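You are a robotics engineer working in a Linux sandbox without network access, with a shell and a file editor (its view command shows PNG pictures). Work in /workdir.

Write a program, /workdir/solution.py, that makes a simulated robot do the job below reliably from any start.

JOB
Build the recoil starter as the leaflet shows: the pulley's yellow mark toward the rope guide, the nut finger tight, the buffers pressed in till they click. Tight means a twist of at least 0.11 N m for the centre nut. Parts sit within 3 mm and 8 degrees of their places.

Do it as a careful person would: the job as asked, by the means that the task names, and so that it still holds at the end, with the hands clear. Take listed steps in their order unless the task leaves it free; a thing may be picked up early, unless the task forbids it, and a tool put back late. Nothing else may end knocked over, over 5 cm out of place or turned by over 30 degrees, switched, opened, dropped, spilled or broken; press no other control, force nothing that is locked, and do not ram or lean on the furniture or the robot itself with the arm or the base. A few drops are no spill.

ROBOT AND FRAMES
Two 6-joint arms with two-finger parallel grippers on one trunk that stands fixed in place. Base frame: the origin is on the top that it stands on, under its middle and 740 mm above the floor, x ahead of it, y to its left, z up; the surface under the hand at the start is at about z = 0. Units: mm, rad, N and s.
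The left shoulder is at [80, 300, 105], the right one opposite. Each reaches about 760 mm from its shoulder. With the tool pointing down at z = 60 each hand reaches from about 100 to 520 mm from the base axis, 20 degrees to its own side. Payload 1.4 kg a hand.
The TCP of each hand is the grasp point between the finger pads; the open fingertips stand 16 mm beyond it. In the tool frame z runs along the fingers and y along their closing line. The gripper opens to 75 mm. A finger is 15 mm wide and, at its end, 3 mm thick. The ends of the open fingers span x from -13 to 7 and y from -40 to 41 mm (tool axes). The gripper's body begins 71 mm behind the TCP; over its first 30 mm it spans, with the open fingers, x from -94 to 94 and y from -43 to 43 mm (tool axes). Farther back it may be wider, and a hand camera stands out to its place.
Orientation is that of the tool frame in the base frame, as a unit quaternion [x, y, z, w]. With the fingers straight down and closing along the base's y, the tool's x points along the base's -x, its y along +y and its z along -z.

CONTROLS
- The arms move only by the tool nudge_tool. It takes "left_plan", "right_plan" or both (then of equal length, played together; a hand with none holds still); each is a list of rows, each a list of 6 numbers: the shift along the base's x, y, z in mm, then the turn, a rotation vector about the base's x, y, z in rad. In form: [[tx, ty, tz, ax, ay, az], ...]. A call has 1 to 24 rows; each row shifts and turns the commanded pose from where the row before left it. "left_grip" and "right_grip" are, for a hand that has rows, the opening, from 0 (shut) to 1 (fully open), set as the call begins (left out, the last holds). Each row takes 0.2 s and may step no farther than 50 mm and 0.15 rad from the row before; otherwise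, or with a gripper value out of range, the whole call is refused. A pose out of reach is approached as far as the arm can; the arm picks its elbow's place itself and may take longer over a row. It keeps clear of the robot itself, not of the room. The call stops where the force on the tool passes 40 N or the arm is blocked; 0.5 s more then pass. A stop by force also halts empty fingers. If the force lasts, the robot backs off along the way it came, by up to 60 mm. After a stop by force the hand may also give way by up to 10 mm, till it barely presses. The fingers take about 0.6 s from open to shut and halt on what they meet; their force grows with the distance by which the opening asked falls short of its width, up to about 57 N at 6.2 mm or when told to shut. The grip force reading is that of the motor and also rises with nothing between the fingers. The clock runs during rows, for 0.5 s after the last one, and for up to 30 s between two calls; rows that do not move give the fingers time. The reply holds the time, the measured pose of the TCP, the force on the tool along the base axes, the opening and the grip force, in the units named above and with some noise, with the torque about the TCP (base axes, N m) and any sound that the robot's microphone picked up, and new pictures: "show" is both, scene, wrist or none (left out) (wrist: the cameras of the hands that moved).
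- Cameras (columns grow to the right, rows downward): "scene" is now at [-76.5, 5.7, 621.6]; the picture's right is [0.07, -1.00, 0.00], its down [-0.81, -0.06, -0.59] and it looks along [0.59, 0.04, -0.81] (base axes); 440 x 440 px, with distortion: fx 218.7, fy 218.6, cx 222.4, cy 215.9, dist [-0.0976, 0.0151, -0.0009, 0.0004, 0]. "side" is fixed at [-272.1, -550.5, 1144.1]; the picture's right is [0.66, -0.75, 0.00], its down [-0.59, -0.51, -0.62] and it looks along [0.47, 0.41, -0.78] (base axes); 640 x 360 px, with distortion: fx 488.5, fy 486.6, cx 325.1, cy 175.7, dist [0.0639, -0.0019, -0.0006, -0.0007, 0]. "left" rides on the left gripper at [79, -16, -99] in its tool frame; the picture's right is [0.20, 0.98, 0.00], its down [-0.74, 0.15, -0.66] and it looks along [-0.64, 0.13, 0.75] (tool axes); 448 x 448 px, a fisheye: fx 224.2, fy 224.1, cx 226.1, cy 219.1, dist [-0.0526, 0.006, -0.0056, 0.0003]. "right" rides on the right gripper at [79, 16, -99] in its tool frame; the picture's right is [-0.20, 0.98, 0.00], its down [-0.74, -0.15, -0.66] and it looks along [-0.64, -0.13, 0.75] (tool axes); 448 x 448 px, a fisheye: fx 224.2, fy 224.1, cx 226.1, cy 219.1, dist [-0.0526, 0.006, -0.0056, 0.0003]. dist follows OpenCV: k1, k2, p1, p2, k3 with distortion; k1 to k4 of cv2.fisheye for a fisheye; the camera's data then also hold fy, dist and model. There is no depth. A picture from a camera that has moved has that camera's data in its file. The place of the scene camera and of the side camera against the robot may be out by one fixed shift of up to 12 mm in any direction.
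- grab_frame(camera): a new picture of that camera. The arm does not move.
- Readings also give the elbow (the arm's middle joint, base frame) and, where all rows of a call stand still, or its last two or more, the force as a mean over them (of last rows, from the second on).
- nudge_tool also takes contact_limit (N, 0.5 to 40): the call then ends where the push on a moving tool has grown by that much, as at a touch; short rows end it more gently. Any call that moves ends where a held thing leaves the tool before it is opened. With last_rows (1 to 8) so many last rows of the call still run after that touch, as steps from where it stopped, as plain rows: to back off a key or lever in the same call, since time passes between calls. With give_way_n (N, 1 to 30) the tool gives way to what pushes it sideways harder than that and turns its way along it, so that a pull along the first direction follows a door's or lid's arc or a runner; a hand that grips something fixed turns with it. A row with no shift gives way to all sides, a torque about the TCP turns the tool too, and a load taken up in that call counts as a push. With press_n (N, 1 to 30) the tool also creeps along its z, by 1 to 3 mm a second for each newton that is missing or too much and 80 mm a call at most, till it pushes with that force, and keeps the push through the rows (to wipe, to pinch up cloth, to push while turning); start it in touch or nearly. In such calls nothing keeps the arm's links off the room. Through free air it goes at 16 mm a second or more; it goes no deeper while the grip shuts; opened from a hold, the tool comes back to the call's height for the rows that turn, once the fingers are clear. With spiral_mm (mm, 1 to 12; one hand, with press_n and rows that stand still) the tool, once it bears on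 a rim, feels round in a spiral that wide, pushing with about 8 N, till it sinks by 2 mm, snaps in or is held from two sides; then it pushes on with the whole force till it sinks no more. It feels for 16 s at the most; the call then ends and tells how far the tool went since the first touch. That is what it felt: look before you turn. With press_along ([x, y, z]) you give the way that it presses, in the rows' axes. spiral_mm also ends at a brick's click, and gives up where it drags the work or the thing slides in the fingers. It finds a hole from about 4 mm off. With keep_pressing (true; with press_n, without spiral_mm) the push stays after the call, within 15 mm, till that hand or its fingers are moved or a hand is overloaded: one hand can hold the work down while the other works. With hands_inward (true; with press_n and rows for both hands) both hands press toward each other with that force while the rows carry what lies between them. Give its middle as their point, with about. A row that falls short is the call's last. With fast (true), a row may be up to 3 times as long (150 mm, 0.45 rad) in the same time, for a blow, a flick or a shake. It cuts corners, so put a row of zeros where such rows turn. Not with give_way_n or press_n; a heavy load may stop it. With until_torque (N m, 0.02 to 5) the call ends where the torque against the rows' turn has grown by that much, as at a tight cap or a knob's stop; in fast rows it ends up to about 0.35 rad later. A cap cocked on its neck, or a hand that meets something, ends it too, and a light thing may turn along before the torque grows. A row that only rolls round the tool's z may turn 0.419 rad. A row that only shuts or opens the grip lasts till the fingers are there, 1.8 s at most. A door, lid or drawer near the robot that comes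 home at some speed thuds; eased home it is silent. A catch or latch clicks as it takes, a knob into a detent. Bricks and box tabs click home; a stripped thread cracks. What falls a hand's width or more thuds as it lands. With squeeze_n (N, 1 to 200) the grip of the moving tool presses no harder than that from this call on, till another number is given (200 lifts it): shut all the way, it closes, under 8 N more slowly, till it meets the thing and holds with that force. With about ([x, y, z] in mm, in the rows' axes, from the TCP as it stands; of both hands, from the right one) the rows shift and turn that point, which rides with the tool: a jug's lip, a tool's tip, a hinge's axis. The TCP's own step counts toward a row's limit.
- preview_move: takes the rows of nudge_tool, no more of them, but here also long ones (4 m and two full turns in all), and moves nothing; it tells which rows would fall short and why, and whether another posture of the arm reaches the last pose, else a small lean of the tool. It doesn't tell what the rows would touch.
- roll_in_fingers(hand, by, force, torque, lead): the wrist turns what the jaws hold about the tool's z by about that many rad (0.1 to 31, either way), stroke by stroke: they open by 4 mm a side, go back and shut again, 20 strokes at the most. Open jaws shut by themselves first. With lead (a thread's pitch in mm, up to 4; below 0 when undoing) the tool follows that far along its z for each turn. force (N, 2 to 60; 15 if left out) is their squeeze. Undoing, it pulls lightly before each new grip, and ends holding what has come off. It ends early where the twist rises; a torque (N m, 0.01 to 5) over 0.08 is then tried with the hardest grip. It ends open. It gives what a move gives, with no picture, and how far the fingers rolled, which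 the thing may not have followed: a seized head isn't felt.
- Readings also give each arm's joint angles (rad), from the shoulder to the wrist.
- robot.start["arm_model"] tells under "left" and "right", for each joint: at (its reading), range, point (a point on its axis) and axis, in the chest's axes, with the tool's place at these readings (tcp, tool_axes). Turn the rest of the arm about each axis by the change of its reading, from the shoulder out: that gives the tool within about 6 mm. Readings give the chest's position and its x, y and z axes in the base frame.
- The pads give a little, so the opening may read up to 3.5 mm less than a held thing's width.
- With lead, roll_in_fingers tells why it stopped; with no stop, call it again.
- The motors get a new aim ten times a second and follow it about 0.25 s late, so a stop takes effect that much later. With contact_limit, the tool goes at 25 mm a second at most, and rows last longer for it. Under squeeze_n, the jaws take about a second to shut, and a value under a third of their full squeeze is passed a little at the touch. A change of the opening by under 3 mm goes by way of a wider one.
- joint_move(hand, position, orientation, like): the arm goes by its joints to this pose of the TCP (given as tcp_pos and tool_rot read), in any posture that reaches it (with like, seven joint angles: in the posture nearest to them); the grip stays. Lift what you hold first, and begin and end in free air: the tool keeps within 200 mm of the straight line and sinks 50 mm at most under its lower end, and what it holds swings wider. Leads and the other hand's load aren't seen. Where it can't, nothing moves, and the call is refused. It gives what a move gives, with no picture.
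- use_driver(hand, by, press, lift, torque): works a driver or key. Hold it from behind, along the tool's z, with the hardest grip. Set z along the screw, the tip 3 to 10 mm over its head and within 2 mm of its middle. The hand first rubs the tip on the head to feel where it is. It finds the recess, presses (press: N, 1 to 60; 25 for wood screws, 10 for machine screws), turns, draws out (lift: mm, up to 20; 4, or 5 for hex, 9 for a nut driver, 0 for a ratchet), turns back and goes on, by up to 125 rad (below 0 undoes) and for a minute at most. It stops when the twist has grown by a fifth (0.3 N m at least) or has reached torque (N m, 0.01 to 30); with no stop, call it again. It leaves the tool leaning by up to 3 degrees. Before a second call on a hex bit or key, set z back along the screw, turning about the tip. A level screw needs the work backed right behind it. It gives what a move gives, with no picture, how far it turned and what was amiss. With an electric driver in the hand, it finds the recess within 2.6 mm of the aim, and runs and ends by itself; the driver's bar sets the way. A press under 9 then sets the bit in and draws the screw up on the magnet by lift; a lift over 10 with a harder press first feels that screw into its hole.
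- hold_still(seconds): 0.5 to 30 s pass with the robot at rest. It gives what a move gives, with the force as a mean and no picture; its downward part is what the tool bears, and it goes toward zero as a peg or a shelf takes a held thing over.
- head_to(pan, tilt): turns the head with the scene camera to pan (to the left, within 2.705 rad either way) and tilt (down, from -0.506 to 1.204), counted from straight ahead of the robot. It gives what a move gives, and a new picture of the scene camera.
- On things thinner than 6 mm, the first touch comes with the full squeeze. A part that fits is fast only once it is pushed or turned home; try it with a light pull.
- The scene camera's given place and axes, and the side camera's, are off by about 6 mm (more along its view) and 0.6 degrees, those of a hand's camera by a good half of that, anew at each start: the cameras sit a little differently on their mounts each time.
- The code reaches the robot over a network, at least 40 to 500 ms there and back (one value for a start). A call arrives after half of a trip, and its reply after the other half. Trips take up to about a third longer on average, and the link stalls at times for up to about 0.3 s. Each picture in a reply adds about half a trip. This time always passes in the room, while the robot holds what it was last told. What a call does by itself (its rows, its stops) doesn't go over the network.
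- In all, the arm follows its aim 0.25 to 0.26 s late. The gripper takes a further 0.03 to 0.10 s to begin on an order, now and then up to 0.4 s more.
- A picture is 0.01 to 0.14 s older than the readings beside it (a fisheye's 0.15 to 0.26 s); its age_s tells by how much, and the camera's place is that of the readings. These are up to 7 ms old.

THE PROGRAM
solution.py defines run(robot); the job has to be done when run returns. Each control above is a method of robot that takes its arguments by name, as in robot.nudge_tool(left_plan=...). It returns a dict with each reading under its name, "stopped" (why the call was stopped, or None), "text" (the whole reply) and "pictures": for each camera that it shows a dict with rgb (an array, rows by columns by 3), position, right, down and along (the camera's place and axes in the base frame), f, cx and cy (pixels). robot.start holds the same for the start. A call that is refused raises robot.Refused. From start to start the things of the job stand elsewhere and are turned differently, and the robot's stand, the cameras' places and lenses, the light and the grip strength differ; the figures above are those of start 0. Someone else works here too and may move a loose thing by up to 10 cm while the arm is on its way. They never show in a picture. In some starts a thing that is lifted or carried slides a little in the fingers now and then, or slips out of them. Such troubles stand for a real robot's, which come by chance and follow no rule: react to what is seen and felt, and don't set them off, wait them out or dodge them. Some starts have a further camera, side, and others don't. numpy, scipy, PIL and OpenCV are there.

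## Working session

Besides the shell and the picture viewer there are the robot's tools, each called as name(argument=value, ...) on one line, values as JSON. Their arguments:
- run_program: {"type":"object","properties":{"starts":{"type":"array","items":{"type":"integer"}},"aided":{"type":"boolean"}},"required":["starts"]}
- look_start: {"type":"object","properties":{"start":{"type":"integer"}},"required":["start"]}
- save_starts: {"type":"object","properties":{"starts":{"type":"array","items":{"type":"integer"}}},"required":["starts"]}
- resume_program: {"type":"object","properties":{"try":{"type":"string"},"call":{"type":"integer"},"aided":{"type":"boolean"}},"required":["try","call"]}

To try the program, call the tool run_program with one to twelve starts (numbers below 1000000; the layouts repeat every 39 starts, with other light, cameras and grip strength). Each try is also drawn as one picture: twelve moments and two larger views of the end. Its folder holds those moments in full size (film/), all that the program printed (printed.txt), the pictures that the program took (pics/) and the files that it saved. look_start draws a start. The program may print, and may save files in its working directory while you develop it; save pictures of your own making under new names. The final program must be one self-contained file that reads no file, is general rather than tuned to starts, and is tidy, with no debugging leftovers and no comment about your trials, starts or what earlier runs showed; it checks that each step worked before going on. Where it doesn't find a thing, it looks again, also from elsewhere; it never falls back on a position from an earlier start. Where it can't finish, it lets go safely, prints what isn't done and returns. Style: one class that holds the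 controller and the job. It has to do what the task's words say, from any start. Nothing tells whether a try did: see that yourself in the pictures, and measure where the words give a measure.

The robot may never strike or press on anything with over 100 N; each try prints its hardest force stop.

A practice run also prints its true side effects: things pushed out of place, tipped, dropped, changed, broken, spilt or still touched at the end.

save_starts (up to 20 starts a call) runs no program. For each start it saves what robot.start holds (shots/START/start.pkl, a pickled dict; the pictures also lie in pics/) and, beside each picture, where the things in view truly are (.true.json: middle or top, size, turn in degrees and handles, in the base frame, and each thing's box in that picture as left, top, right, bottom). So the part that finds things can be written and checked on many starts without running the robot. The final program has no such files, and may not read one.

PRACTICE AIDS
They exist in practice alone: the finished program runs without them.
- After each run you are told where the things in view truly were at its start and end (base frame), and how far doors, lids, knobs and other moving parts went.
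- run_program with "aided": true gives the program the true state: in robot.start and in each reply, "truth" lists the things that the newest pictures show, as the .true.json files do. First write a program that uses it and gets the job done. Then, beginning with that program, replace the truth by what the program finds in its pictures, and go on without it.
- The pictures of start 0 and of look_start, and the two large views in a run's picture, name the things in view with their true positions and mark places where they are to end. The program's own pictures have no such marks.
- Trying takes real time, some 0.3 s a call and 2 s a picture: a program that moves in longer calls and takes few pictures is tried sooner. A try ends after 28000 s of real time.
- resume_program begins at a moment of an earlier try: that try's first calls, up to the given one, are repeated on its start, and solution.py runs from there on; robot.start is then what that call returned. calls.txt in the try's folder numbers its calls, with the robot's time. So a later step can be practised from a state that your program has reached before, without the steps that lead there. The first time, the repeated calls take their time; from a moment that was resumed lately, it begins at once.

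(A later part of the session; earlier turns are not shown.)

```bash
cd /workdir && ls && wc -l src/*.py mains/*.py tools/*.py && cat build sm lg && ls runs | tail -15 && nproc && free -g
```

```text
build
data
lg
mains
pics
py
runs
rw
shots
sm
solution.py
src
start0
tools
v
   200 src/a_geometry.py
   128 src/b_solids.py
   101 src/c_parts.py
   246 src/d_vision.py
   125 src/e_room.py
   161 src/f_finding.py
    99 src/g_grasps.py
   431 src/m_control.py
   344 src/n_handling.py
   135 src/p_job.py
     2 src/z_main.py
    15 mains/fric.py
     7 mains/full.py
    11 mains/prep.py
    15 mains/survey.py
    23 mains/t1.py
    33 mains/t2.py
    10 mains/t3.py
     9 mains/t4.py
     8 mains/t5.py
    15 mains/t6.py
    28 mains/touch.py
    40 tools/ba1.py
    47 tools/ba2.py
    40 tools/ba3.py
    37 tools/ba4.py
    69 tools/base0.py
    53 tools/cam.py
     8 tools/close.py
    10 tools/crops.py
    50 tools/debug_head.py
    32 tools/dev.py
    24 tools/dims.py
    21 tools/ed.py
    10 tools/fake.py
    47 tools/fing.py
    11 tools/hv.py
    27 tools/match.py
    15 tools/meas.py
    29 tools/pool1.py
    33 tools/pool2.py
    15 tools/pool3.py
    13 tools/recal.py
    21 tools/replay.py
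    21 tools/rv.py
    30 tools/sv.py
     9 tools/tr.py
    13 tools/why.py
  2871 total
#!/bin/bash
# [CK="run:start:call ..."] ./build main.py : dev build with the given main;  ./build : final build
cd /workdir
if [ -n "$1" ]; then cat src/[a-y]_*.py tools/debug_head.py "$@" > solution.py
python3 - $CK >> solution.py <<'E'
import sys,glob,base64,zlib
d={}
for a in sys.argv[1:]:
    r,s,c=map(int,a.split(':')); f=glob.glob('runs/%03d_start%d/ck_%d_*'%(r,s,c))[0]; d[float(f.split('_')[-1][:-4])]=base64.b64encode(zlib.compress(open(f,'rb').read()))
print('SAVED =',d)
E
else cat src/[a-z]_*.py | grep -v '^ *DEBUG(' > solution.py; fi
./py -c "compile(open('solution.py').read(),'s','exec')" && wc -l solution.py
#!/usr/bin/env python3
# ./sm RUN [starts] : one-line story of each try
import sys,glob,re
for d in sorted(glob.glob('/workdir/runs/%03d_start*'%int(sys.argv[1])),key=lambda d:int(d.split('start')[-1])):
    s=d.split('start')[-1]
    if sys.argv[2:] and s not in sys.argv[2:]: continue
    out=[];last=None;n=0
    try: L=open(d+'/log.txt').read().split('\n')
    except OSError: continue
    for l in L:
        m=re.match(r'\[c(\d+) p(\d+) t(\d+)\] +(\S+) ?(.*)',l)
        if not m: continue
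        c,p,t,w,r=m.groups()
        if w=='plan':
            k=r.split()[0][:3]; roles=re.findall(r"'([bsl])', \d+, \[",r)
            out.append(((' %s@%s:'%(k,c)) if k!=last else '')+(roles[1] if roles else 'X')); last=k; n=0
        elif w=='insert':
            n+=1
            if n>1: out.append('.')
        elif w=='TROUBLE': out.append('<%s %s>'%(c,r.replace('the ','').replace('something is in hand','hand').replace('is no longer in its place','gone').replace('fingers have ','')[:28]) if 'no way to take' not in r else '!')
        elif w=='wrench': out.append('W')
        elif w=='END': out.append(' END c%s p%s left=%d %s'%(c,p,r.count('False'),r.split(']')[-1]))
    print(s+':'+''.join(out))
#!/bin/bash
# ./lg RUN START [from-call]
grep -v 'cand\|  housing' /workdir/runs/$(printf %03d $1)_start$2/log.txt | awk -v c=${3:-0} '{n=substr($1,3)+0; if (n>=c) print}' | sed 's/array//g; s/; the commanded pose is now the measured one//; s/stopped in row [0-9]* ([a-z]* hand): the/STOP/; s/np.float64//g; s/  */ /g; s/, /,/g; s/\.0\b//g; s/ p[0-9]* t[0-9]*\]/]/' | cut -c1-${W:-170}
032_start7
032_start8
033_start4
034_start0
034_start1
034_start10
034_start12
034_start16
034_start21
034_start27
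034_start3
034_start31
034_start34
034_start6
034_start7
2
               total        used        free      shared  buff/cache   available
Mem:               3           0           3           0           0           3
Swap:              0           0           0
```

```bash
cd /workdir && cat src/a_geometry.py src/b_solids.py src/c_parts.py
```

```text
"""Builds the recoil starter as its leaflet shows.

Lengths are in mm. A pose is a 4 x 4 matrix. The "read" frame is what the motors report; the
"world" is the frame that the cameras establish, with the bench top at z = 0.
"""
import contextlib
import functools
import itertools
from types import SimpleNamespace

import cv2
import numpy as np
from scipy import ndimage
from scipy.spatial.transform import Rotation

cv2.setNumThreads(1)

# ---------------------------------------------------------------- poses

DEG = np.pi / 180
X, Y, Z = np.eye(3)


def unit(v):
    return v / (np.linalg.norm(v, axis=-1, keepdims=True) + 1e-12)


def shift(x=0.0, y=0.0, z=0.0):
    pose = np.eye(4)
    pose[:3, 3] = x, y, z
    return pose


def turn(rotvec):
    pose = np.eye(4)
    pose[:3, :3] = cv2.Rodrigues(np.asarray(rotvec, float))[0]
    return pose


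def inverse(pose):
    out = np.eye(4)
    out[:3, :3] = pose[:3, :3].T
    out[:3, 3] = -pose[:3, 3] @ pose[:3, :3]
    return out


def carry(pose, points):
    return np.asarray(points, float) @ pose[:3, :3].T + pose[:3, 3]


def stepped(pose, step):
    """The pose shifted by step[:3] and turned about its own origin by step[3:]."""
    out = turn(step[3:]) @ pose
    out[:3, 3] = pose[:3, 3] + step[:3]
    return out


def step_between(a, b):
    m = b[:3, :3] @ a[:3, :3].T
    v = np.array([m[2, 1] - m[1, 2], m[0, 2] - m[2, 0], m[1, 0] - m[0, 1]]) / 2
    cosine = (np.trace(m) - 1) / 2
    if cosine < -0.9:
        v = Rotation.from_matrix(m).as_rotvec()
    else:
        v = unit(v) * np.arctan2(np.linalg.norm(v), cosine)
    return np.r_[b[:3, 3] - a[:3, 3], v]


def heading(v):
    return np.arctan2(v[1], v[0])


def wrapped(angle, period=2 * np.pi):
    return (angle + period / 2) % period - period / 2


def tilt_of(pose):
    return np.arccos(np.clip(pose[2, 2], -1, 1))


def levelled(pose, z):
    return shift(*pose[:2, 3], z) @ turn(heading(pose[:, 0]) * Z)


def robust_solution(misfit, x):
    """Makes a nearly linear misfit small, giving little weight to its outliers."""
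    for _ in range(3):
        first = misfit(x)
        slopes = np.array([(misfit(x + 1e-4 * d) - first) / 1e-4 for d in np.eye(len(x))]).T
        step, weight = np.zeros(len(x)), np.ones(len(first))
        for _ in range(8):
            step = np.linalg.lstsq(slopes * weight[:, None], -first * weight, rcond=None)[0]
            weight = (1 + ((first + slopes @ step) / 3) ** 2) ** -0.4
        x = x + step
        if abs(step).max() < 0.3:
            break
    return x


# ---------------------------------------------------------------- the arms

HANDS = ("left", "right")
SIDE = {"left": 1, "right": -1}
OTHER = {"left": "right", "right": "left"}
DOWN = np.diag([-1.0, 1, -1, 1])
UPPER_ARM, FOREARM, ELBOW_BEND, WRIST = 264.03, 252.25, 0.2401, 74.0
WRIST_TO_TCP = np.array([44.0, 0, 166.3])
JOINT_RANGE = np.array([[-2.58, 2.58], [-1.536, 2.059], [0.45, 3.054], [-1.536, 1.536],
                        [0.035, 3.107], [-2.059, 2.059]])
MOUNT = {"left": shift(79, -16.4, -99.3) @ turn([-0.59983, -0.48817, 1.30321]),
         "right": shift(79, 16.4, -99.3) @ turn([-0.51469, -0.63268, 1.68905])}
PITCH_LIMIT = JOINT_RANGE[3, 1] - 0.03
FULL_GAP = 75.0
TIP = 16.0


def arm_base(hand):
    return np.array([60.0, 300.0 * SIDE[hand], 105.0])


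def forward(hand, q):
    s, fore = SIDE[hand], q[1] + q[2] - ELBOW_BEND
    wrist = shift(20 + UPPER_ARM * np.sin(q[1]) + FOREARM * np.sin(fore), 0,
                  UPPER_ARM * np.cos(q[1]) + FOREARM * np.cos(fore))
    return (shift(*arm_base(hand)) @ turn(-s * q[0] * Z) @ wrist
            @ turn((q[1] + q[2] + q[3] - np.pi) * Y) @ shift(z=-WRIST)
            @ turn(s * (q[4] - np.pi / 2) * X) @ turn(s * q[5] * Z) @ DOWN @ shift(*WRIST_TO_TCP))


def backward(hand, pose):
    """Joint angles for tool poses (of any array shape); out of reach, the elbow is straight."""
    s, m = SIDE[hand], pose[..., :3, :3]
    x, y, z = np.moveaxis(pose[..., :3, 3] - m @ WRIST_TO_TCP - arm_base(hand), -1, 0)
    yaw = np.arctan2(y, x)
    cos, sin = np.cos(yaw)[..., None], np.sin(yaw)[..., None]
    ahead, aside = cos * m[..., 0, :] + sin * m[..., 1, :], cos * m[..., 1, :] - sin * m[..., 0, :]
    pitch = np.arctan2(-ahead[..., 2], -m[..., 2, 2])
    out, up = np.hypot(x, y) - 20 + WRIST * np.sin(pitch), z + WRIST * np.cos(pitch)
    bend = np.arccos(np.clip((out ** 2 + up ** 2 - UPPER_ARM ** 2 - FOREARM ** 2) / (2 * UPPER_ARM * FOREARM), -1, 1))
    lift = np.arctan2(out, up) - np.arctan2(FOREARM * np.sin(bend), UPPER_ARM + FOREARM * np.cos(bend))
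    return np.stack([-s * yaw, lift, bend + ELBOW_BEND, pitch + np.pi - lift - bend - ELBOW_BEND,
                     np.pi / 2 + s * np.arcsin(np.clip(aside[..., 2], -1, 1)),
                     s * np.arctan2(-aside[..., 0], aside[..., 1])], -1)


def leeway(q):
    """The least distance of joint angles from a limit."""
    return np.minimum(q - JOINT_RANGE[:, 0], JOINT_RANGE[:, 1] - q).min(-1)


# An arm's error: 6 joint offsets, 4 sags, the base's shift and tilt, the tool's shift and tilt.
ERROR_UNIT = np.repeat([DEG, 1, DEG, 1, DEG], [10, 3, 2, 3, 3])
USUAL_ERROR = ERROR_UNIT * [0, 0.2, 0.2, -0.4, 0, 0, 0.47, 0.14, 0.73, 0.5, -2, 0, 0, 0, -0.65, -1, 0, 1.3, 0, -0.1, 0]
ERROR_SIZE = ERROR_UNIT * [0.4, 0.3, 0.4, 3, 2, 2.5, 0.15, 0.15, 0.2, 0.2, 11, 4, 2.5, 0.25, 0.3, 0.3, 0.3, 0.4, 0.2, 0.2, 0.3]


def joint_error(q, error):
    _, lift, elbow, wrist, lean, _ = np.moveaxis(q, -1, 0)
    pitch = lift + elbow + wrist - np.pi
    hang = -np.sin(pitch) * np.sin(lean)
    fore = np.sin(lift + elbow - ELBOW_BEND) + 0.4 * hang
    load = [0 * lift, np.sin(lift) + 0.7 * fore - 1, fore - 1, hang, np.cos(lean) * np.cos(pitch), 0 * lift]
    return error[:6] + np.stack(load, -1) * np.r_[0, error[6:10], 0]


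def end_errors(hand, error):
    base = shift(*arm_base(hand))
    return (shift(*error[10:13]) @ base @ turn([*error[13:15], 0]) @ inverse(base),
            shift(*error[15:18]) @ turn(error[18:21]))


def true_tool(hand, q, error):
    """Where the tool really is when the motors read these angles."""
    base, tool = end_errors(hand, error)
    return base @ forward(hand, q + joint_error(q, error)) @ tool


def true_joints(hand, pose, error):
    """The angles that the motors read when the tool really is at these poses."""
    base, tool = end_errors(hand, error)
    q = real = backward(hand, inverse(base) @ pose @ inverse(tool))
    for _ in range(3):
        q = real - joint_error(q, error)
    return q


def posture(hand, bearing, reach, height, pitch=0.0, lean=0.0, roll=0.0):
    """A tool pose from where its wrist stands round the arm's base, the TCP's height and the wrist's angles."""
    pose = turn(bearing * Z) @ turn(-pitch * Y) @ turn(lean * X) @ turn(roll * Z) @ DOWN
    pose[:3, 3] = arm_base(hand) + reach * np.array([np.cos(bearing), np.sin(bearing), 0]) + pose[:3, :3] @ WRIST_TO_TCP
    pose[2, 3] = height
    return pose


def posture_of(hand, pose):
    s, q = SIDE[hand], backward(hand, pose)
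    reach = np.linalg.norm((carry(pose, -WRIST_TO_TCP) - arm_base(hand))[:2])
    return np.array([-s * q[0], reach, pose[2, 3], np.pi - q[1:4].sum(), s * (q[4] - np.pi / 2), s * q[5]])


# ---------------------------------------------------------------- solids

def circle(radius, x=0.0, y=0.0):
    a = np.linspace(0, 2 * np.pi, 48, endpoint=False)
    return np.c_[x + radius * np.cos(a), y + radius * np.sin(a)]


def oblong(x0, x1, y0, y1):
    return np.array([[x0, y0], [x1, y0], [x1, y1], [x0, y1]], float)


def rounded_square(half, radius):
    corners = []
    for k, (sx, sy) in enumerate(CORNERS):
        a = np.linspace(k, k + 1, 9) * np.pi / 2
        corners.append(np.c_[sx * (half - radius) + radius * np.cos(a), sy * (half - radius) + radius * np.sin(a)])
    return np.vstack(corners)


CORNERS = ((1, 1), (-1, 1), (-1, -1), (1, -1))


def shell(outline, *levels, hole=False):
    """An outline drawn up through levels; a level is z, or (z, how far the outline has grown)."""
    levels = [level if isinstance(level, tuple) else (level, 0.0) for level in levels]
    along = unit(np.roll(outline, -1, 0) - outline)
    normal = np.c_[along[:, 1], -along[:, 0]]
    mitre = unit(normal + np.roll(normal, 1, 0))
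    mitre /= (mitre * normal).sum(1, keepdims=True)
    rings = np.array([np.c_[outline + mitre * grown, np.full(len(outline), z)] for z, grown in levels])
    return SimpleNamespace(rings=rings, hole=hole)


def sampled(starts, ends, first, second, spacing):
    """Points along a chain of segments, each with its tangent and the normals of its two faces."""
    lengths = np.linalg.norm(ends - starts, axis=1)
    total = np.r_[0, np.cumsum(lengths)]
    count = max(1, round(total[-1] / spacing))
    at = (np.arange(count) + 0.5) * total[-1] / count
    k = np.searchsorted(total, at) - 1
    tangent = unit(ends - starts)[k]
    return np.stack([starts[k] + tangent * (at - total[k])[:, None], tangent, first[k], second[k]], 1)


def solid(colour, shells, paint=(), spacing=1.5, cell=0.5):
    """A body of shells: its edges (point, tangent, two face normals, the way out) and its voxels.

    paint holds closed outlines of marks on its faces, each with the normal of that face.
    """
    corners = np.vstack([s.rings.reshape(-1, 3) for s in shells if not s.hole])
    low = corners.min(0) - 1.5 * cell
    voxels = np.zeros(np.ceil((corners.max(0) - low) / cell + 3).astype(int)[::-1], np.uint8)
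    edges = []
    for s in shells:
        rings, sign = s.rings, -1 if s.hole else 1
        for a, b in zip(rings, rings[1:]):
            for k, layer in enumerate(voxels):
                z = low[2] + k * cell
                if a[0, 2] <= z < b[0, 2]:
                    ring = a + (b - a) * (z - a[0, 2]) / (b[0, 2] - a[0, 2])
                    cv2.fillPoly(layer, [np.int32((ring - low)[:, :2] / cell * 16)], int(not s.hole), shift=4)
        ahead = np.roll(rings, -1, 1)
        cap = np.tile(Z, (1, rings.shape[1], 1))
        faces = np.vstack([-cap, sign * unit(np.cross((ahead - rings)[:-1], np.diff(rings, axis=0))), cap])
        for k, ring in enumerate(rings):
            edges.append(sampled(ring, ahead[k], faces[k], faces[k + 1], spacing))
            if k and ring[0, 2] - rings[k - 1, 0, 2] > 0.6 * spacing:
                edges += [sampled(rings[k - 1, [j]], ring[[j]], faces[k, [j - 1]], faces[k, [j]], spacing)
                          for j in range(len(ring))]
    body = SimpleNamespace(colour=colour, low=low, cell=cell, voxels=voxels > 0, corners=corners,
                           middle=(corners.min(0) + corners.max(0)) / 2)
    body.radius = np.linalg.norm(corners - body.middle, axis=1).max()
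    edges = np.vstack(edges)
    point, first, second = edges[:, 0], edges[:, 2], edges[:, 3]
    out, across = unit(first + second), unit(first - second)
    convex = (inside(body, point - 1.6 * cell * out) & ~inside(body, point + cell * (2 * out + 4 * across))
              & ~inside(body, point + cell * (2 * out - 4 * across)))
    marks = []
    for ring, normal in paint:
        ahead = np.roll(ring, -1, 0)
        inward = unit(np.cross(normal, ahead - ring))
        inward *= np.sign(((ring.mean(0) - ring) * inward).sum())
        marks.append(sampled(ring, ahead, np.tile(normal, (len(ring), 1)), inward, 1.5 * spacing))
    edges = np.vstack([edges[convex]] + marks)
    body.painted = np.arange(len(edges)) >= convex.sum()
    away = np.where(body.painted[:, None], edges[:, 3], edges[:, 2] + edges[:, 3] * (colour != "pale"))
    body.edges = np.hstack([edges, away[:, None]])
    return body


def inside(body, points):
    index = ((points - body.low) / body.cell + 0.5).astype(np.int32)
    nz, ny, nx = body.voxels.shape
    return body.voxels[index[..., 2].clip(0, nz - 1), index[..., 1].clip(0, ny - 1), index[..., 0].clip(0, nx - 1)]


def hidden(body, points, eye, skip):
    """Which of the points the body hides from the eye (all in the body's frame), with parts more than skip away."""
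    ray = unit(eye - points)
    to_middle = body.middle - points
    nearest = (to_middle * ray).sum(1)
    half = np.sqrt(np.maximum(body.radius ** 2 - (to_middle ** 2).sum(1) + nearest ** 2, 0))
    near = np.maximum(nearest - half, skip)
    far = np.minimum(nearest + half, np.linalg.norm(eye - points, axis=1))
    test = far > near
    if test.any():
        at = near[test, None] + (far - near)[test, None] * np.linspace(0, 1, 48) ** 1.3
        test[test] = inside(body, points[test, None] + ray[test, None] * at[..., None]).any(1)
    return test


def flat(outline, z):
    return np.c_[outline, np.full(len(outline), z)], Z



def finger(side, gap=0.0):
    """A finger's shell in the tool's frame; each level is z, back, front, inner face, outer face."""
    levels = ((-54, -65.7, 7, 3.5, 24.8), (-12.6, -29, 7, 0.9, 7.6), (14.3, -5.5, 7, 0.1, 2.8), (16, -4.8, 5.5, 0.6, 1.5))
    rings = [np.c_[oblong(back, front, *sorted(side * (gap / 2 + np.array(faces)))), np.full(4, z)]
             for z, back, front, *faces in levels]
    return SimpleNamespace(rings=np.array(rings), hole=False)


FINGER = {side: solid("black", [finger(side)], (), 50, 0.8) for side in (-1, 1)}
OPEN_JAWS = solid("black", [finger(side, FULL_GAP) for side in (-1, 1)], (), 1.0, 0.6)


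# ---------------------------------------------------------------- the kit
# The housing's frame: z along the shaft from the bench up, the rope guide's notch toward -y.

PLATE_TOP, FLOOR, NOTCH, RIM, SHAFT_TOP, STUD_TOP, SOCKET = 18.0, 22.5, 37.0, 52.0, 68.2, 90.3, 52.0
PAWL_HOLE, HUB_TOP = 18.0, 23.3
PLATE = np.array([87.5, 71.5])
NUT_SEAT, THREAD, LEAD, FLAT = 78.8, 6.2, 1.0, np.pi / 3
PAWL_OUTLINE = np.array([[-4, -3], [0, -6], [3.5, -4.2], [5, 1], [2.5, 8], [-2, 15], [-6, 18], [-7, 17.3]])
HEXAGON = 8.0 * np.c_[np.sin(-np.arange(6) * np.pi / 3), np.cos(np.arange(6) * np.pi / 3)]


def housing_solid():
    shells = [shell(rounded_square(66, 14), PLATE_TOP, RIM),
              shell(rounded_square(62, 10), FLOOR, RIM, hole=True),
              shell(oblong(-6.5, 6.5, -67, -60), NOTCH, RIM, hole=True)]
    for x, y in SOCKET * np.array(CORNERS):
        shells += [shell(circle(10.4, x, y), FLOOR, RIM - 0.8), shell(circle(5.8, x, y), RIM - 0.8, RIM + 2.9),
                   shell(circle(5, x, y), RIM - 12, RIM + 2.9, hole=True)]
    paint = [flat(oblong(-3, 3, -61, -43.5), FLOOR)]
    for k, x, (y, facing) in itertools.product(range(4), range(-40, 41, 8), ((-66, -Y), (-62, Y))):
        if k or abs(x) > 20:
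            wall = turn(k * np.pi / 2 * Z)
            paint.append((carry(wall, np.insert(oblong(x - 1.6, x + 1.6, 26.3, 46), 1, y, 1)), carry(wall, facing)))
    return solid("red", shells, paint, 4.0, 0.8)


HOUSING = housing_solid()
SHAFT = solid("steel", [shell(circle(6.9), FLOOR, SHAFT_TOP - 2, (SHAFT_TOP, -1.8)),
                        shell(circle(2.8), SHAFT_TOP, STUD_TOP - 1, (STUD_TOP, -0.8))])
RING = solid("red", [shell(circle(30.5), FLOOR, FLOOR + 5), shell(circle(27), FLOOR, FLOOR + 5, hole=True),
                     shell(oblong(25, 32, -5, 5), FLOOR, FLOOR + 5, hole=True)], (), 20)
BODY = {
    "cassette": solid("black", [shell(circle(26), 0, 11), shell(oblong(24, 33, -4, 4), 0, 6.5),
                                shell(circle(7.5), 0, 11, hole=True)], [flat(circle(23), 11)], 2.0),
    "disc": solid("steel", [shell(circle(26), 0, 1.5), shell(circle(7.5), 0, 1.5, hole=True)], (), 1.5, 0.4),
    "pulley": solid("white", [shell(circle(42), 0, 2.5), shell(circle(38), 2.5, 9), shell(circle(42), 9, 11.3),
                              shell(circle(27), 11.3, HUB_TOP), shell(circle(7.4), 0, HUB_TOP, hole=True)],
                    [flat(circle(3.2, x, 0), HUB_TOP) for x in (-PAWL_HOLE, PAWL_HOLE)]
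                    + [flat(oblong(-3.5, 3.5, -41, -28), 11.3)], 2.0),
    "pawl": solid("green", [shell(PAWL_OUTLINE, 0, 8), shell(circle(2.6), (-9, -1.0), -8, 0)], (), 1.0, 0.3),
    "bush": solid("brass", [shell(circle(9.75), 0, 8, (9, -1.0)), shell(circle(7.3), 0, 9, hole=True)], (), 1.0, 0.3),
    "retainer": solid("black", [shell(circle(24), 0, 2), shell(circle(10.5), 2, 11),
                                shell(circle(3.5), 0, 11, hole=True)]),
    "nut": solid("steel", [shell(HEXAGON, 0, 12), shell(circle(3.5), 0, 12, hole=True)], (), 1.0, 0.3),
    "guide": solid("brass", [shell(oblong(-10, 10, -7.5, -2.5), 0, 18), shell(oblong(-10, 10, 2.5, 7.5), 0, 18),
                             shell(oblong(-6, 6, -3, 3), 3, 18)], (), 1.0, 0.3),
    "baffle": solid("black", [shell(rounded_square(66, 14), 0, 2.7), shell(circle(48.9), 2.7, 15),
                              shell(circle(44.8), 0, 15, hole=True)]
                    + [shell(circle(8, x, y), 0, 2.7, hole=True) for x, y in SOCKET * np.array(CORNERS)], (), 3.0, 0.6),
    "buffer": solid("blue", [shell(circle(4.6), (0, -1.2), 1.5, 10), shell(circle(9.2), (10, -1.0), 11, 20, (21, -1.0))],
                    (), 1.0, 0.3),
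    "shim board": solid("pale", [shell(oblong(-36, 36, -36, 36), 0, 11), shell(oblong(11, 19, -28, 28), 11, 18),
                                 shell(oblong(-19, -11, -28, 28), 11, 18)], (), 2.5, 0.8),
    "parts board": solid("pale", [shell(oblong(-90, 90, -56, 56), 0, 18)], (), 4.0, 1.2),
}
SHEET = solid("white", [shell(oblong(-210, 210, 0, 310), -4, 0)], (), 10, 1.0)
COLUMN = solid("black", [shell(circle(45), 0, 400)], (), 50, 5.0)


def kind_of(count=1, order=24, rests=(), stands=(np.eye(4),), reversible=False, step=30, entry=0.0, drop=0.0):
    """order: how often it looks the same in a full turn; rests: turns by which it can lie other than upright;
    stands: those in which it may be laid down; entry: how far over its seat it meets what guides it there;
    drop: how far over its seat it is let go."""
    return SimpleNamespace(count=count, order=order, rests=[np.eye(4), *rests], stands=stands, reversible=reversible,
                           step=step * DEG, entry=entry - drop, drop=drop)


QUARTERS = [turn(k * np.pi / 2 * Z) for k in range(4)]
ON_SIDE, UPSIDE_DOWN = turn(np.pi / 2 * X), turn(np.pi * X)
PAWL_ON_BACK, PAWL_ON_BELLY = (turn(-np.pi / 2 * Y) @ turn(angle * DEG * Z) for angle in (-8.4, 160.5))
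KIND = {
    "cassette": kind_of(order=1, step=15, entry=68),
    "disc": kind_of(entry=57, drop=4),
    "pulley": kind_of(order=1, step=12, entry=55.5),
    "pawl": kind_of(2, 1, [PAWL_ON_BACK, PAWL_ON_BELLY, UPSIDE_DOWN], [PAWL_ON_BACK, UPSIDE_DOWN], entry=9),
    "bush": kind_of(rests=[ON_SIDE], reversible=True, entry=32),
    "retainer": kind_of(entry=22),
    "nut": kind_of(order=6, rests=[turn(np.pi / 2 * Y)], reversible=True, step=20, entry=5.5),
    "guide": kind_of(order=2, rests=[ON_SIDE, turn(np.pi / 2 * Y)], entry=18),
    "baffle": kind_of(order=4, entry=28),
    "buffer": kind_of(4, rests=[ON_SIDE, UPSIDE_DOWN], stands=[ON_SIDE], entry=10),
    "shim board": kind_of(order=2),
    "parts board": kind_of(order=2),
}
FLAT_THINGS = ("parts board", "shim board", "baffle")

# The leaflet's steps in their order, with the parts' seats on the housing; those of the pawls are on the pulley.
SEATS = {
    "cassette": [shift(z=FLOOR)],
    "disc": [shift(z=FLOOR + 11)],
    "pulley": [shift(z=FLOOR + 12.5)],
    "pawl": [half @ shift(PAWL_HOLE, 0, HUB_TOP) for half in QUARTERS[::2]],
    "bush": [shift(z=FLOOR + 12.5 + HUB_TOP)],
    "retainer": [shift(z=NUT_SEAT - 11)],
    "nut": [shift(z=NUT_SEAT + THREAD) @ turn(angle * DEG * Z) for angle in (0, 15, 30, 45)],
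    "guide": [shift(0, -64, NOTCH - 3)],
    "baffle": [shift(z=RIM)],
    "buffer": [shift(x, y, RIM - 7) for x, y in SOCKET * np.array(CORNERS)],
}
```

```bash
cd /workdir && cat src/d_vision.py src/e_room.py
```

```text
# ---------------------------------------------------------------- seeing

WOOD = np.array([168.0, 136.0, 97.0])
EDGE_BIAS = 0.25  # pixels by which blur and glare may swell a whole outline
CONTRAST = np.float32([[1 / 3, 1 / 3, 1 / 3], [0.9, -0.9, 0], [0.45, 0.45, -0.9]])
TINT_CONTRAST = np.float32([[0.07, 0.07, 0.07], [0.81, -1, 0], [0.4, 0.575, -1.5]])  # nearly blind to shadows on wood


def ramp(value, low, high):
    return np.clip((value - low) / (high - low), 0, 1)


def likeness(rgb, kind):
    """How well colours fit a material, from 0 to 1."""
    r, g, b = np.moveaxis(np.log(rgb + 8), -1, 0)
    warm, yellow = r - g, g - b
    if kind == "red":
        return ramp(warm - np.maximum(0.6 * yellow, 0), 0.2, 0.42)
    if kind == "green":
        return ramp(-warm, 0.1, 0.35) * ramp(yellow, 0.15, 0.33)
    if kind == "blue":
        return ramp(-yellow, 0.15, 0.36) * ramp(-warm, 0.05, 0.2)
    if kind == "brass":
        return ramp(yellow, 0.56, 0.85) * ramp(warm, 0.0, 0.12) * ramp(yellow - warm, 0.1, 0.3)
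    if kind == "yellow":
        return ramp(yellow - 1.5 * abs(warm), 0.2, 0.45) * ramp(g, 4.2, 4.6)
    if kind == "wood":
        return ramp(warm, 0.08, 0.16) * ramp(warm, 0.55, 0.4) * ramp(yellow, 0.17, 0.27) * ramp(yellow, 0.8, 0.6)
    neutral = ramp(abs(r - b), 0.47, 0.27) * ramp(abs(warm), 0.35, 0.2)
    if kind == "pale":
        return ramp(g, 4.92, 5.17) * ramp(yellow, 0.1, 0.2)
    if kind == "grey":
        return np.maximum(neutral, ramp(np.maximum(r, b), 3.8, 3.4))
    if kind == "black":
        return np.maximum(neutral, ramp(np.maximum(r, b), 3.8, 3.4)) * ramp(g, 4.9, 4.55)
    if kind == "white":
        return neutral * ramp(g, 4.4, 4.85)
    return neutral * ramp(g, 3.9, 4.4)


def project(view, points):
    """Pixels of points given in the camera's frame."""
    x, y, z = np.moveaxis(points, -1, 0)
    k = view.dist
    if view.fisheye:
        r = np.hypot(x, y) + 1e-9
        angle = np.arctan2(r, z)
        a2 = np.minimum(angle ** 2, 2.0)
        scale = angle * (1 + a2 * (k[0] + a2 * (k[1] + a2 * (k[2] + a2 * k[3])))) / r
    else:
        z = np.maximum(z, 1e-3)
        r2 = np.minimum((x * x + y * y) / z ** 2, 3.0)
        scale = (1 + r2 * (k[0] + r2 * k[1])) / z
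    return np.stack([x * scale, y * scale], -1) * view.focal + view.centre


def pixels(view, points):
    return project(view, carry(inverse(view.pose), points))


def sight(view, uv):
    """Directions in the world of pixels of a hand's camera."""
    xy = (np.asarray(uv, float) - view.centre) / view.focal
    bent = angle = np.linalg.norm(xy, axis=-1, keepdims=True)
    for _ in range(8):
        angle = bent / np.polyval(np.r_[view.dist[::-1], 1], angle ** 2)
    return np.concatenate([unit(xy) * np.sin(angle), np.cos(angle)], -1) @ view.pose[:3, :3].T


def in_frame(view, uv, margin=5):
    size = np.array(view.rgb.shape[1::-1])
    ok = ((uv > margin) & (uv < size - 1 - margin)).all(-1)
    if view.fisheye:
        off = (uv - view.centre) / view.focal
        on_gripper = (off[..., 1] > 0.36) & (abs(off[..., 0]) < 0.75)
        ok &= (np.linalg.norm(off, axis=-1) < 1.045 - margin / view.focal[0]) & ~on_gripper
    return ok


def lookup(image, uv):
    uv = np.float32(uv)
    out = cv2.remap(image, uv if uv.ndim == 3 else uv[None], None, cv2.INTER_LINEAR, borderMode=cv2.BORDER_REPLICATE)
    return out if uv.ndim == 3 else out[0]


def make_view(picture):
    pose = shift(*picture["position"])
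    pose[:3, :3] = Rotation.from_matrix(np.array([picture[k] for k in ("right", "down", "along")]).T).as_matrix()
    return SimpleNamespace(rgb=np.ascontiguousarray(picture["rgb"], np.uint8), pose=pose, blockers=[], balance=np.ones(3, np.float32),
                           focal=np.array([picture["f"], picture.get("fy", picture["f"])]),
                           centre=np.array([picture["cx"], picture["cy"]]),
                           dist=np.array(picture.get("dist", np.zeros(5)), float),
                           fisheye=picture.get("model") == "fisheye")


def visible(view, points, others=()):
    """Which points the view shows, past the fingers and the other (body, pose) pairs."""
    seen = in_frame(view, pixels(view, points))
    for body, pose in itertools.chain(view.blockers, others):
        back = inverse(pose)
        seen[seen] = ~hidden(body, carry(back, points[seen]), carry(back, view.pose[:3, 3]), 2.5)
    return seen


def outline(view, body, pose, others=()):
    """Indices of the body's edge points that the view should show; of pale wood, only the lit top stands out."""
    own_eye = carry(inverse(pose), view.pose[:3, 3])
    point, _, first, second, _ = np.moveaxis(body.edges, 1, 0)
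    ray = unit(own_eye - point)
    a, b = (ray * first).sum(1), (ray * second).sum(1)
    against = second[:, 2] > 0.9 if body.colour == "pale" else a * b < 0
    index = np.flatnonzero(np.where(body.painted, a > 0.3, against))
    index = index[visible(view, carry(pose, point[index]), others)]
    lifted = point[index] + unit(first + second)[index] * 1.8 * body.cell
    return index[~hidden(body, lifted, own_eye, body.cell)]


def drawn(view, edges, pose):
    """For edge points: pixel, outward normal in the picture, and pixels along it per mm in the world."""
    world = carry(pose, edges[:, 0])
    uv = pixels(view, world + np.vstack([np.zeros(3), 0.1 * np.eye(3)])[:, None])
    slope = (uv[1:] - uv[0]) * 10
    tangent = np.einsum("knj,nk->nj", slope, edges[:, 1] @ pose[:3, :3].T)
    normal = unit(tangent[:, ::-1] * [1, -1])
    gain = np.einsum("knj,nj->nk", slope, normal)
    sign = np.where((gain * (edges[:, 4] @ pose[:3, :3].T)).sum(1) < 0, -1, 1)[:, None]
    return uv[0], normal * sign, gain * sign


def edge_offsets(view, uv, normal, reach, kind):
    """How far along each normal the picture's likeliest edge lies, and how clear it is (0 to 1)."""
    at = np.arange(-np.ceil(2 * reach) - 4, np.ceil(2 * reach) + 4.1) / 2
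    line = uv[:, None] + normal[:, None] * at[:, None]
    rgb = sum(lookup(view.rgb, line + normal[:, None, ::-1] * [side, -side]) / np.float32(3) for side in (-0.8, 0, 0.8))
    rgb *= view.balance
    colour, like = rgb @ (TINT_CONTRAST if kind in ("brass", "blue", "green") else CONTRAST).T, likeness(rgb, kind)
    change = np.linalg.norm(colour[:, 4:-1] - colour[:, 1:-4], axis=2)
    before, here, after = change[:, :-2], change[:, 1:-1], change[:, 2:]
    at = at[3:-4] + 0.25
    strength = here / (rgb[:, 3:-4].mean(2) + 30)
    inner, outer = like[:, :-7], like[:, 7:]
    clear = strength ** 2 / (strength ** 2 + 0.07 ** 2) * (0.3 + 0.7 * inner) * (1 - 0.55 * outer)
    merit = ((here >= before) & (here > after)) * clear * strength ** 0.4 * np.exp(-1.2 * (at / reach) ** 2)
    best = np.arange(len(uv)), merit.argmax(1)
    bend = np.minimum(before[best] - 2 * here[best] + after[best], -1e-6)
    offset = at[best[1]] + 0.5 * np.clip((before[best] - after[best]) / (2 * bend), -0.5, 0.5)
    return offset, clear[best] * (merit[best] > 0)


def spread(*sigma):
    """An information matrix from six standard deviations (three in mm, three in degrees)."""
    return np.diag(1 / (np.array(sigma, float) * [1, 1, 1, DEG, DEG, DEG]) ** 2)


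def fit(body, pose, views, prior, reach=(6, 4, 3, 2, 1.5), others=(), anchor=None):
    """Moves the body till its edges lie on those of the pictures.

    Gives its pose, the information on it, and the share of its visible edge that was found.
    """
    anchor = pose if anchor is None else anchor
    looseness = spread(0.4, 0.4, 0.4, 0.15, 0.15, 0.15)
    for limit in reach:
        information, pull, found, count = np.zeros((6, 6)), np.zeros(6), 0.0, 0
        for view in views:
            edges = body.edges[outline(view, body, pose, others)]
            if len(edges) < 4:
                continue
            uv, normal, gain = drawn(view, edges, pose)
            offset, clear = edge_offsets(view, uv, normal, limit, body.colour)
            rows = np.c_[gain, np.cross(edges[:, 0] @ pose[:3, :3].T, gain)]
            left = offset
            for _ in range(3):
                weight = clear / (1 + (left / (0.35 * limit)) ** 2) ** 2 / (0.5 + 0.1 * limit) ** 2
                swell = weight / (weight.sum() + 1 / EDGE_BIAS ** 2)
                plain = (rows - swell @ rows).T * weight
                h, g = plain @ rows, plain @ offset
                left = offset - rows @ np.linalg.solve(h + prior, g + prior @ step_between(pose, anchor))
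            share = looseness @ np.linalg.inv(h + looseness) if len(views) > 1 else np.eye(6)
            information, pull = information + share @ h, pull + share @ g
            found, count = found + (clear * np.exp(-(left / 0.9) ** 2)).sum(), count + len(edges)
        pose = stepped(pose, np.linalg.solve(information + prior, pull + prior @ step_between(pose, anchor)))
    return SimpleNamespace(pose=pose, information=information, score=found / (count + 4), count=count)


def grid(low, high, cell, z=0.0):
    """Points of a level plane, as rows of y and columns of x."""
    x, y = np.meshgrid(np.arange(low[0], high[0], cell), np.arange(low[1], high[1], cell))
    return np.stack([x, y, np.full_like(x, z)], -1)


def colours_at(view, points):
    uv = pixels(view, points)
    return lookup(view.rgb, uv) * view.balance, in_frame(view, uv)


def balanced(view):
    """Scales the view's colours so that the bench's wood looks the same in all pictures."""
    rgb, seen = colours_at(view, grid(view.pose[:2, 3] - 260, view.pose[:2, 3] + 260, 8.0))
    rgb = rgb[seen]
    for _ in range(2):
        wood = rgb[likeness(rgb * view.balance, "wood") > 0.05]
        if len(wood) > 60:
            view.balance = np.float32(WOOD / np.median(wood, axis=0))
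    return view


def patches(mask):
    """The connected parts of a mask, each as a pair of index arrays, largest first."""
    labels, _ = ndimage.label(mask)
    found = [tuple(index + side.start for index, side in zip(np.nonzero(labels[window] == k + 1), window))
             for k, window in enumerate(ndimage.find_objects(labels))]
    return sorted(found, key=lambda patch: -len(patch[0]))


def red_patches(view):
    """Middles of the red patches on the bench that are about as large as the housing."""
    points = grid((60, -600), (680, 600), 4.0, FLOOR)
    rgb, seen = colours_at(view, points)
    mask = ndimage.binary_closing((likeness(rgb, "red") > 0.5) & seen, iterations=2)
    return [points[patch].mean(0) for patch in patches(mask) if 400 < len(patch[0]) < 2500]


def housing_in(view, point):
    """Fits the housing to the red patch near the point, turned by any number of quarter turns."""
    points = grid(point - 170, point + 170, 2.0, 38)
    rgb, seen = colours_at(view, points)
    red = patches(ndimage.binary_closing((likeness(rgb, "red") > 0.5) & seen, iterations=3))
    if not red:
        return None
    middle, _, angle = cv2.minAreaRect(np.float32(points[red[0]][:, :2]))
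    return max((fit(HOUSING, shift(*middle, z) @ turn((angle + more) * DEG * Z), [view], spread(20, 20, 20, 4, 4, 15),
                    (18, 14, 11, 9, 7, 5, 4, 3, 2)) for more in (-10, 0, 10) for z in (-10, 10)), key=lambda f: f.score)


def notch_evidence(view, pose):
    """How well the view agrees with the housing's notch, vents and yellow mark lying as in this pose."""
    mark = carry(pose, np.linspace([0, -58, FLOOR], [0, -45, FLOOR], 8))
    return (likeness(colours_at(view, mark)[0], "yellow").mean()
            + fit(HOUSING, pose, [view], spread(1, 1, 1, 0.3, 0.3, 0.3), (2, 1.5)).score)


def sighting(view, found):
    """The joints' readings, where the camera saw the housing, and the covariance of that."""
    return view.q, inverse(view.pose) @ found.pose, np.linalg.inv(found.information + spread(50, 50, 50, 20, 20, 20))


# ---------------------------------------------------------------- keeping clear

def box(half_x, half_y, bottom, top, x=0.0, y=0.0, corner=0.0, wall=1e4):
    return x, y, (bottom + top) / 2, half_x, half_y, (top - bottom) / 2, corner, wall


def drum(radius, bottom, top, x=0.0, y=0.0, wall=1e4):
    return box(radius, radius, bottom, top, x, y, radius, wall)


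BULK = {
    "housing": [box(*PLATE, 0, PLATE_TOP), box(62, 62, 0, FLOOR, corner=10), box(66, 66, 0, RIM, corner=14, wall=4),
                box(11, 14, 0, 29, x=-77), box(11, 14, 0, 29, x=77), drum(7, 0, SHAFT_TOP), drum(3, 0, STUD_TOP)]
    + [drum(10.4, 0, RIM + 1, x, y) for x, y in SOCKET * np.array(CORNERS)],
    "surroundings": [box(1500, 50, 0, 900, y=450), box(200, 260, 0, 230, 850, 130), box(200, 260, 0, 230, -850, 130)],
    "leaflet": [box(213, 157, -20, 1, y=155)],
    "bench": [box(2000, 2000, -200, 0)],
    "pole": [drum(58, 0, 40), drum(38, 0, 700)],
    "arm base": [box(45, 105, 0, 25), drum(62, 0, 160)],
    "cassette": [drum(26, 0, 11), box(5, 4, 0, 6.5, x=28)],
    "disc": [drum(26, 0, 1.5)],
    "pulley": [drum(42, 0, 11.3), drum(27, 0, HUB_TOP), drum(1.8, 0, 26, 20, 14), drum(1.8, 0, 26, -20, -14)],
    "pawl": [drum(5, 0, 8), drum(4.5, 0, 8, -1.5, 7), drum(3, 0, 8, -4, 14.5), drum(2.6, -9, 0)],
    "bush": [drum(10, 0, 9)],
    "retainer": [drum(24, 0, 2), drum(10.5, 0, 11)],
    "nut": [drum(7.5, 0, 12)],
    "guide": [box(10, 7.5, 0, 18)],
    "baffle": [box(66, 66, 0, 2.7, corner=14, wall=21), drum(62, 0, 2.7, wall=17), drum(48.9, 0, 15, wall=4.1)],
    "buffer": [drum(4.6, 0, 10), drum(9.5, 10, 21)],
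    "shim board": [box(36, 36, 0, 11), box(4, 28, 0, 18, x=15), box(4, 28, 0, 18, x=-15)],
    "parts board": [box(90, 56, 0, 18), box(75, 36, 0, 24)],
}
FLOORS = {"parts board": BULK["parts board"][:1], "shim board": [box(36, 36, 0, 11), box(19, 28, 0, 18)],
          "baffle": BULK["baffle"][:2], "cassette": BULK["cassette"][:1], "pulley": BULK["pulley"][:2],
          "retainer": BULK["retainer"][:1]}
LEAFLET = shift(0, 195, 4) @ turn(59 * DEG * X)
WORK_AREA = np.array([[-520, -400], [520, 280]])


def room_of(things):
    """The blocks of all things, each given as (blocks, pose), ready for distances()."""
    return SimpleNamespace(blocks=np.vstack([blocks for blocks, _ in things]),
                           frames=np.array([inverse(pose) for blocks, pose in things for _ in blocks]))


def distances(room, points):
    """Signed distance from each block (rows) to each point (columns)."""
    b = room.blocks[:, None]
    local = points @ room.frames[:, :3, :3].transpose(0, 2, 1) + room.frames[:, None, :3, 3]
    x, y, z = np.moveaxis(abs(local - b[..., :3]) - b[..., 3:6], -1, 0)

    def joined(u, v):
        return np.hypot(np.maximum(u, 0), np.maximum(v, 0)) + np.minimum(np.maximum(u, v), 0)

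    across = joined(x + b[..., 6], y + b[..., 6]) - b[..., 6]
    return joined(np.maximum(across, -across - b[..., 7]), z)


def clearances(room, balls, pose):
    return (distances(room, carry(pose, balls[:, :3])) - balls[:, 3]).min(1)


@functools.lru_cache(maxsize=None)
def hand_balls(gap):
    """Balls (x, y, z, radius) that stand for a hand with this opening, in the tool's frame."""
    balls = [(x, y, -82, 19) for x in (-79, -44, -8) for y in (-32, 0, 32)]
    balls += [(-90, y, -75, 5) for y in (-39, 39)]
    balls += [(-44, 0, -118, 38), (-44, 0, -166, 46), (79, 14, -103, 24), (79, -14, -103, 24),
              (50, 0, -128, 24), (14, 0, -138, 24)]
    for side in (-1, 1):
        rings = finger(side, gap).rings
        for z in (16, 14.3, 10, 5, -1, -8, -16, -25, -34, -44, -54):
            a, b, c, d = (np.array([np.interp(z, rings[:, 0, 2], rings[:, j, k]) for k in range(3)]) for j in range(4))
            for start, end in ((a, b), (d, c)):
                balls += [(*p, 0.045 * (TIP - z)) for p in np.linspace(start, end, 4 + int((TIP - z) / 16))]
    return np.array(balls, float)


def extent(a, b, lever=120.0):
    step = step_between(a, b)
    return np.linalg.norm(step[:3]) + lever * np.linalg.norm(step[3:])


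def within_reach(hand, aim, margin, error):
    """The tool's pose in that posture, drawn in or tipped forward as far as the joints' limits ask."""
    aim = np.array(aim, float)
    for _ in range(300):
        pose = posture(hand, *aim)
        q = true_joints(hand, pose, error)
        over = q - np.clip(q, JOINT_RANGE[:, 0] + margin, JOINT_RANGE[:, 1] - margin)
        if over[2]:
            aim[1] += 2 * np.sign(over[2])
        elif over.any():
            aim[3:] += 0.008 * np.sign(over[3:]) * [1, -SIDE[hand], -SIDE[hand]]
        else:
            break
    return pose


def tipped(hand, pose, error):
    """The pose, tipped about the fingertips as far as the wrist's pitch limit asks."""
    for _ in range(12):
        q = true_joints(hand, pose, error)
        over = q[3] - PITCH_LIMIT
        if over < 0.002:
            break
        tips = shift(*carry(pose, (TIP - 4) * Z))
        pose = tips @ turn(-0.45 * over * carry(turn(-SIDE[hand] * q[0] * Z), Y)) @ inverse(tips) @ pose
    return pose


def route(hand, start, goal, height, reach, error):
    """Poses from start to goal: up to that height, in to that reach, across, out and down."""
    legs = []
    for pose in (start, goal):
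        low = posture_of(hand, pose)
        high = np.r_[low[:2], max(start[2, 3], goal[2, 3], height), low[3:]]
        legs.append([low, high, np.r_[high[0], min(high[1], reach), high[2:]]])
    knots, path = legs[0] + legs[1][::-1], [start]
    for a, b in zip(knots, knots[1:]):
        count = int(np.ceil(np.linalg.norm((b - a) * [b[1] + 60, 1, 1.3, 260, 260, 220]) / 15))
        path += [within_reach(hand, aim, 0.04, error) for aim in np.linspace(a, b, count + 1)[1:]]
    return path[:max(1, len(path) - 1)] + [goal]
```

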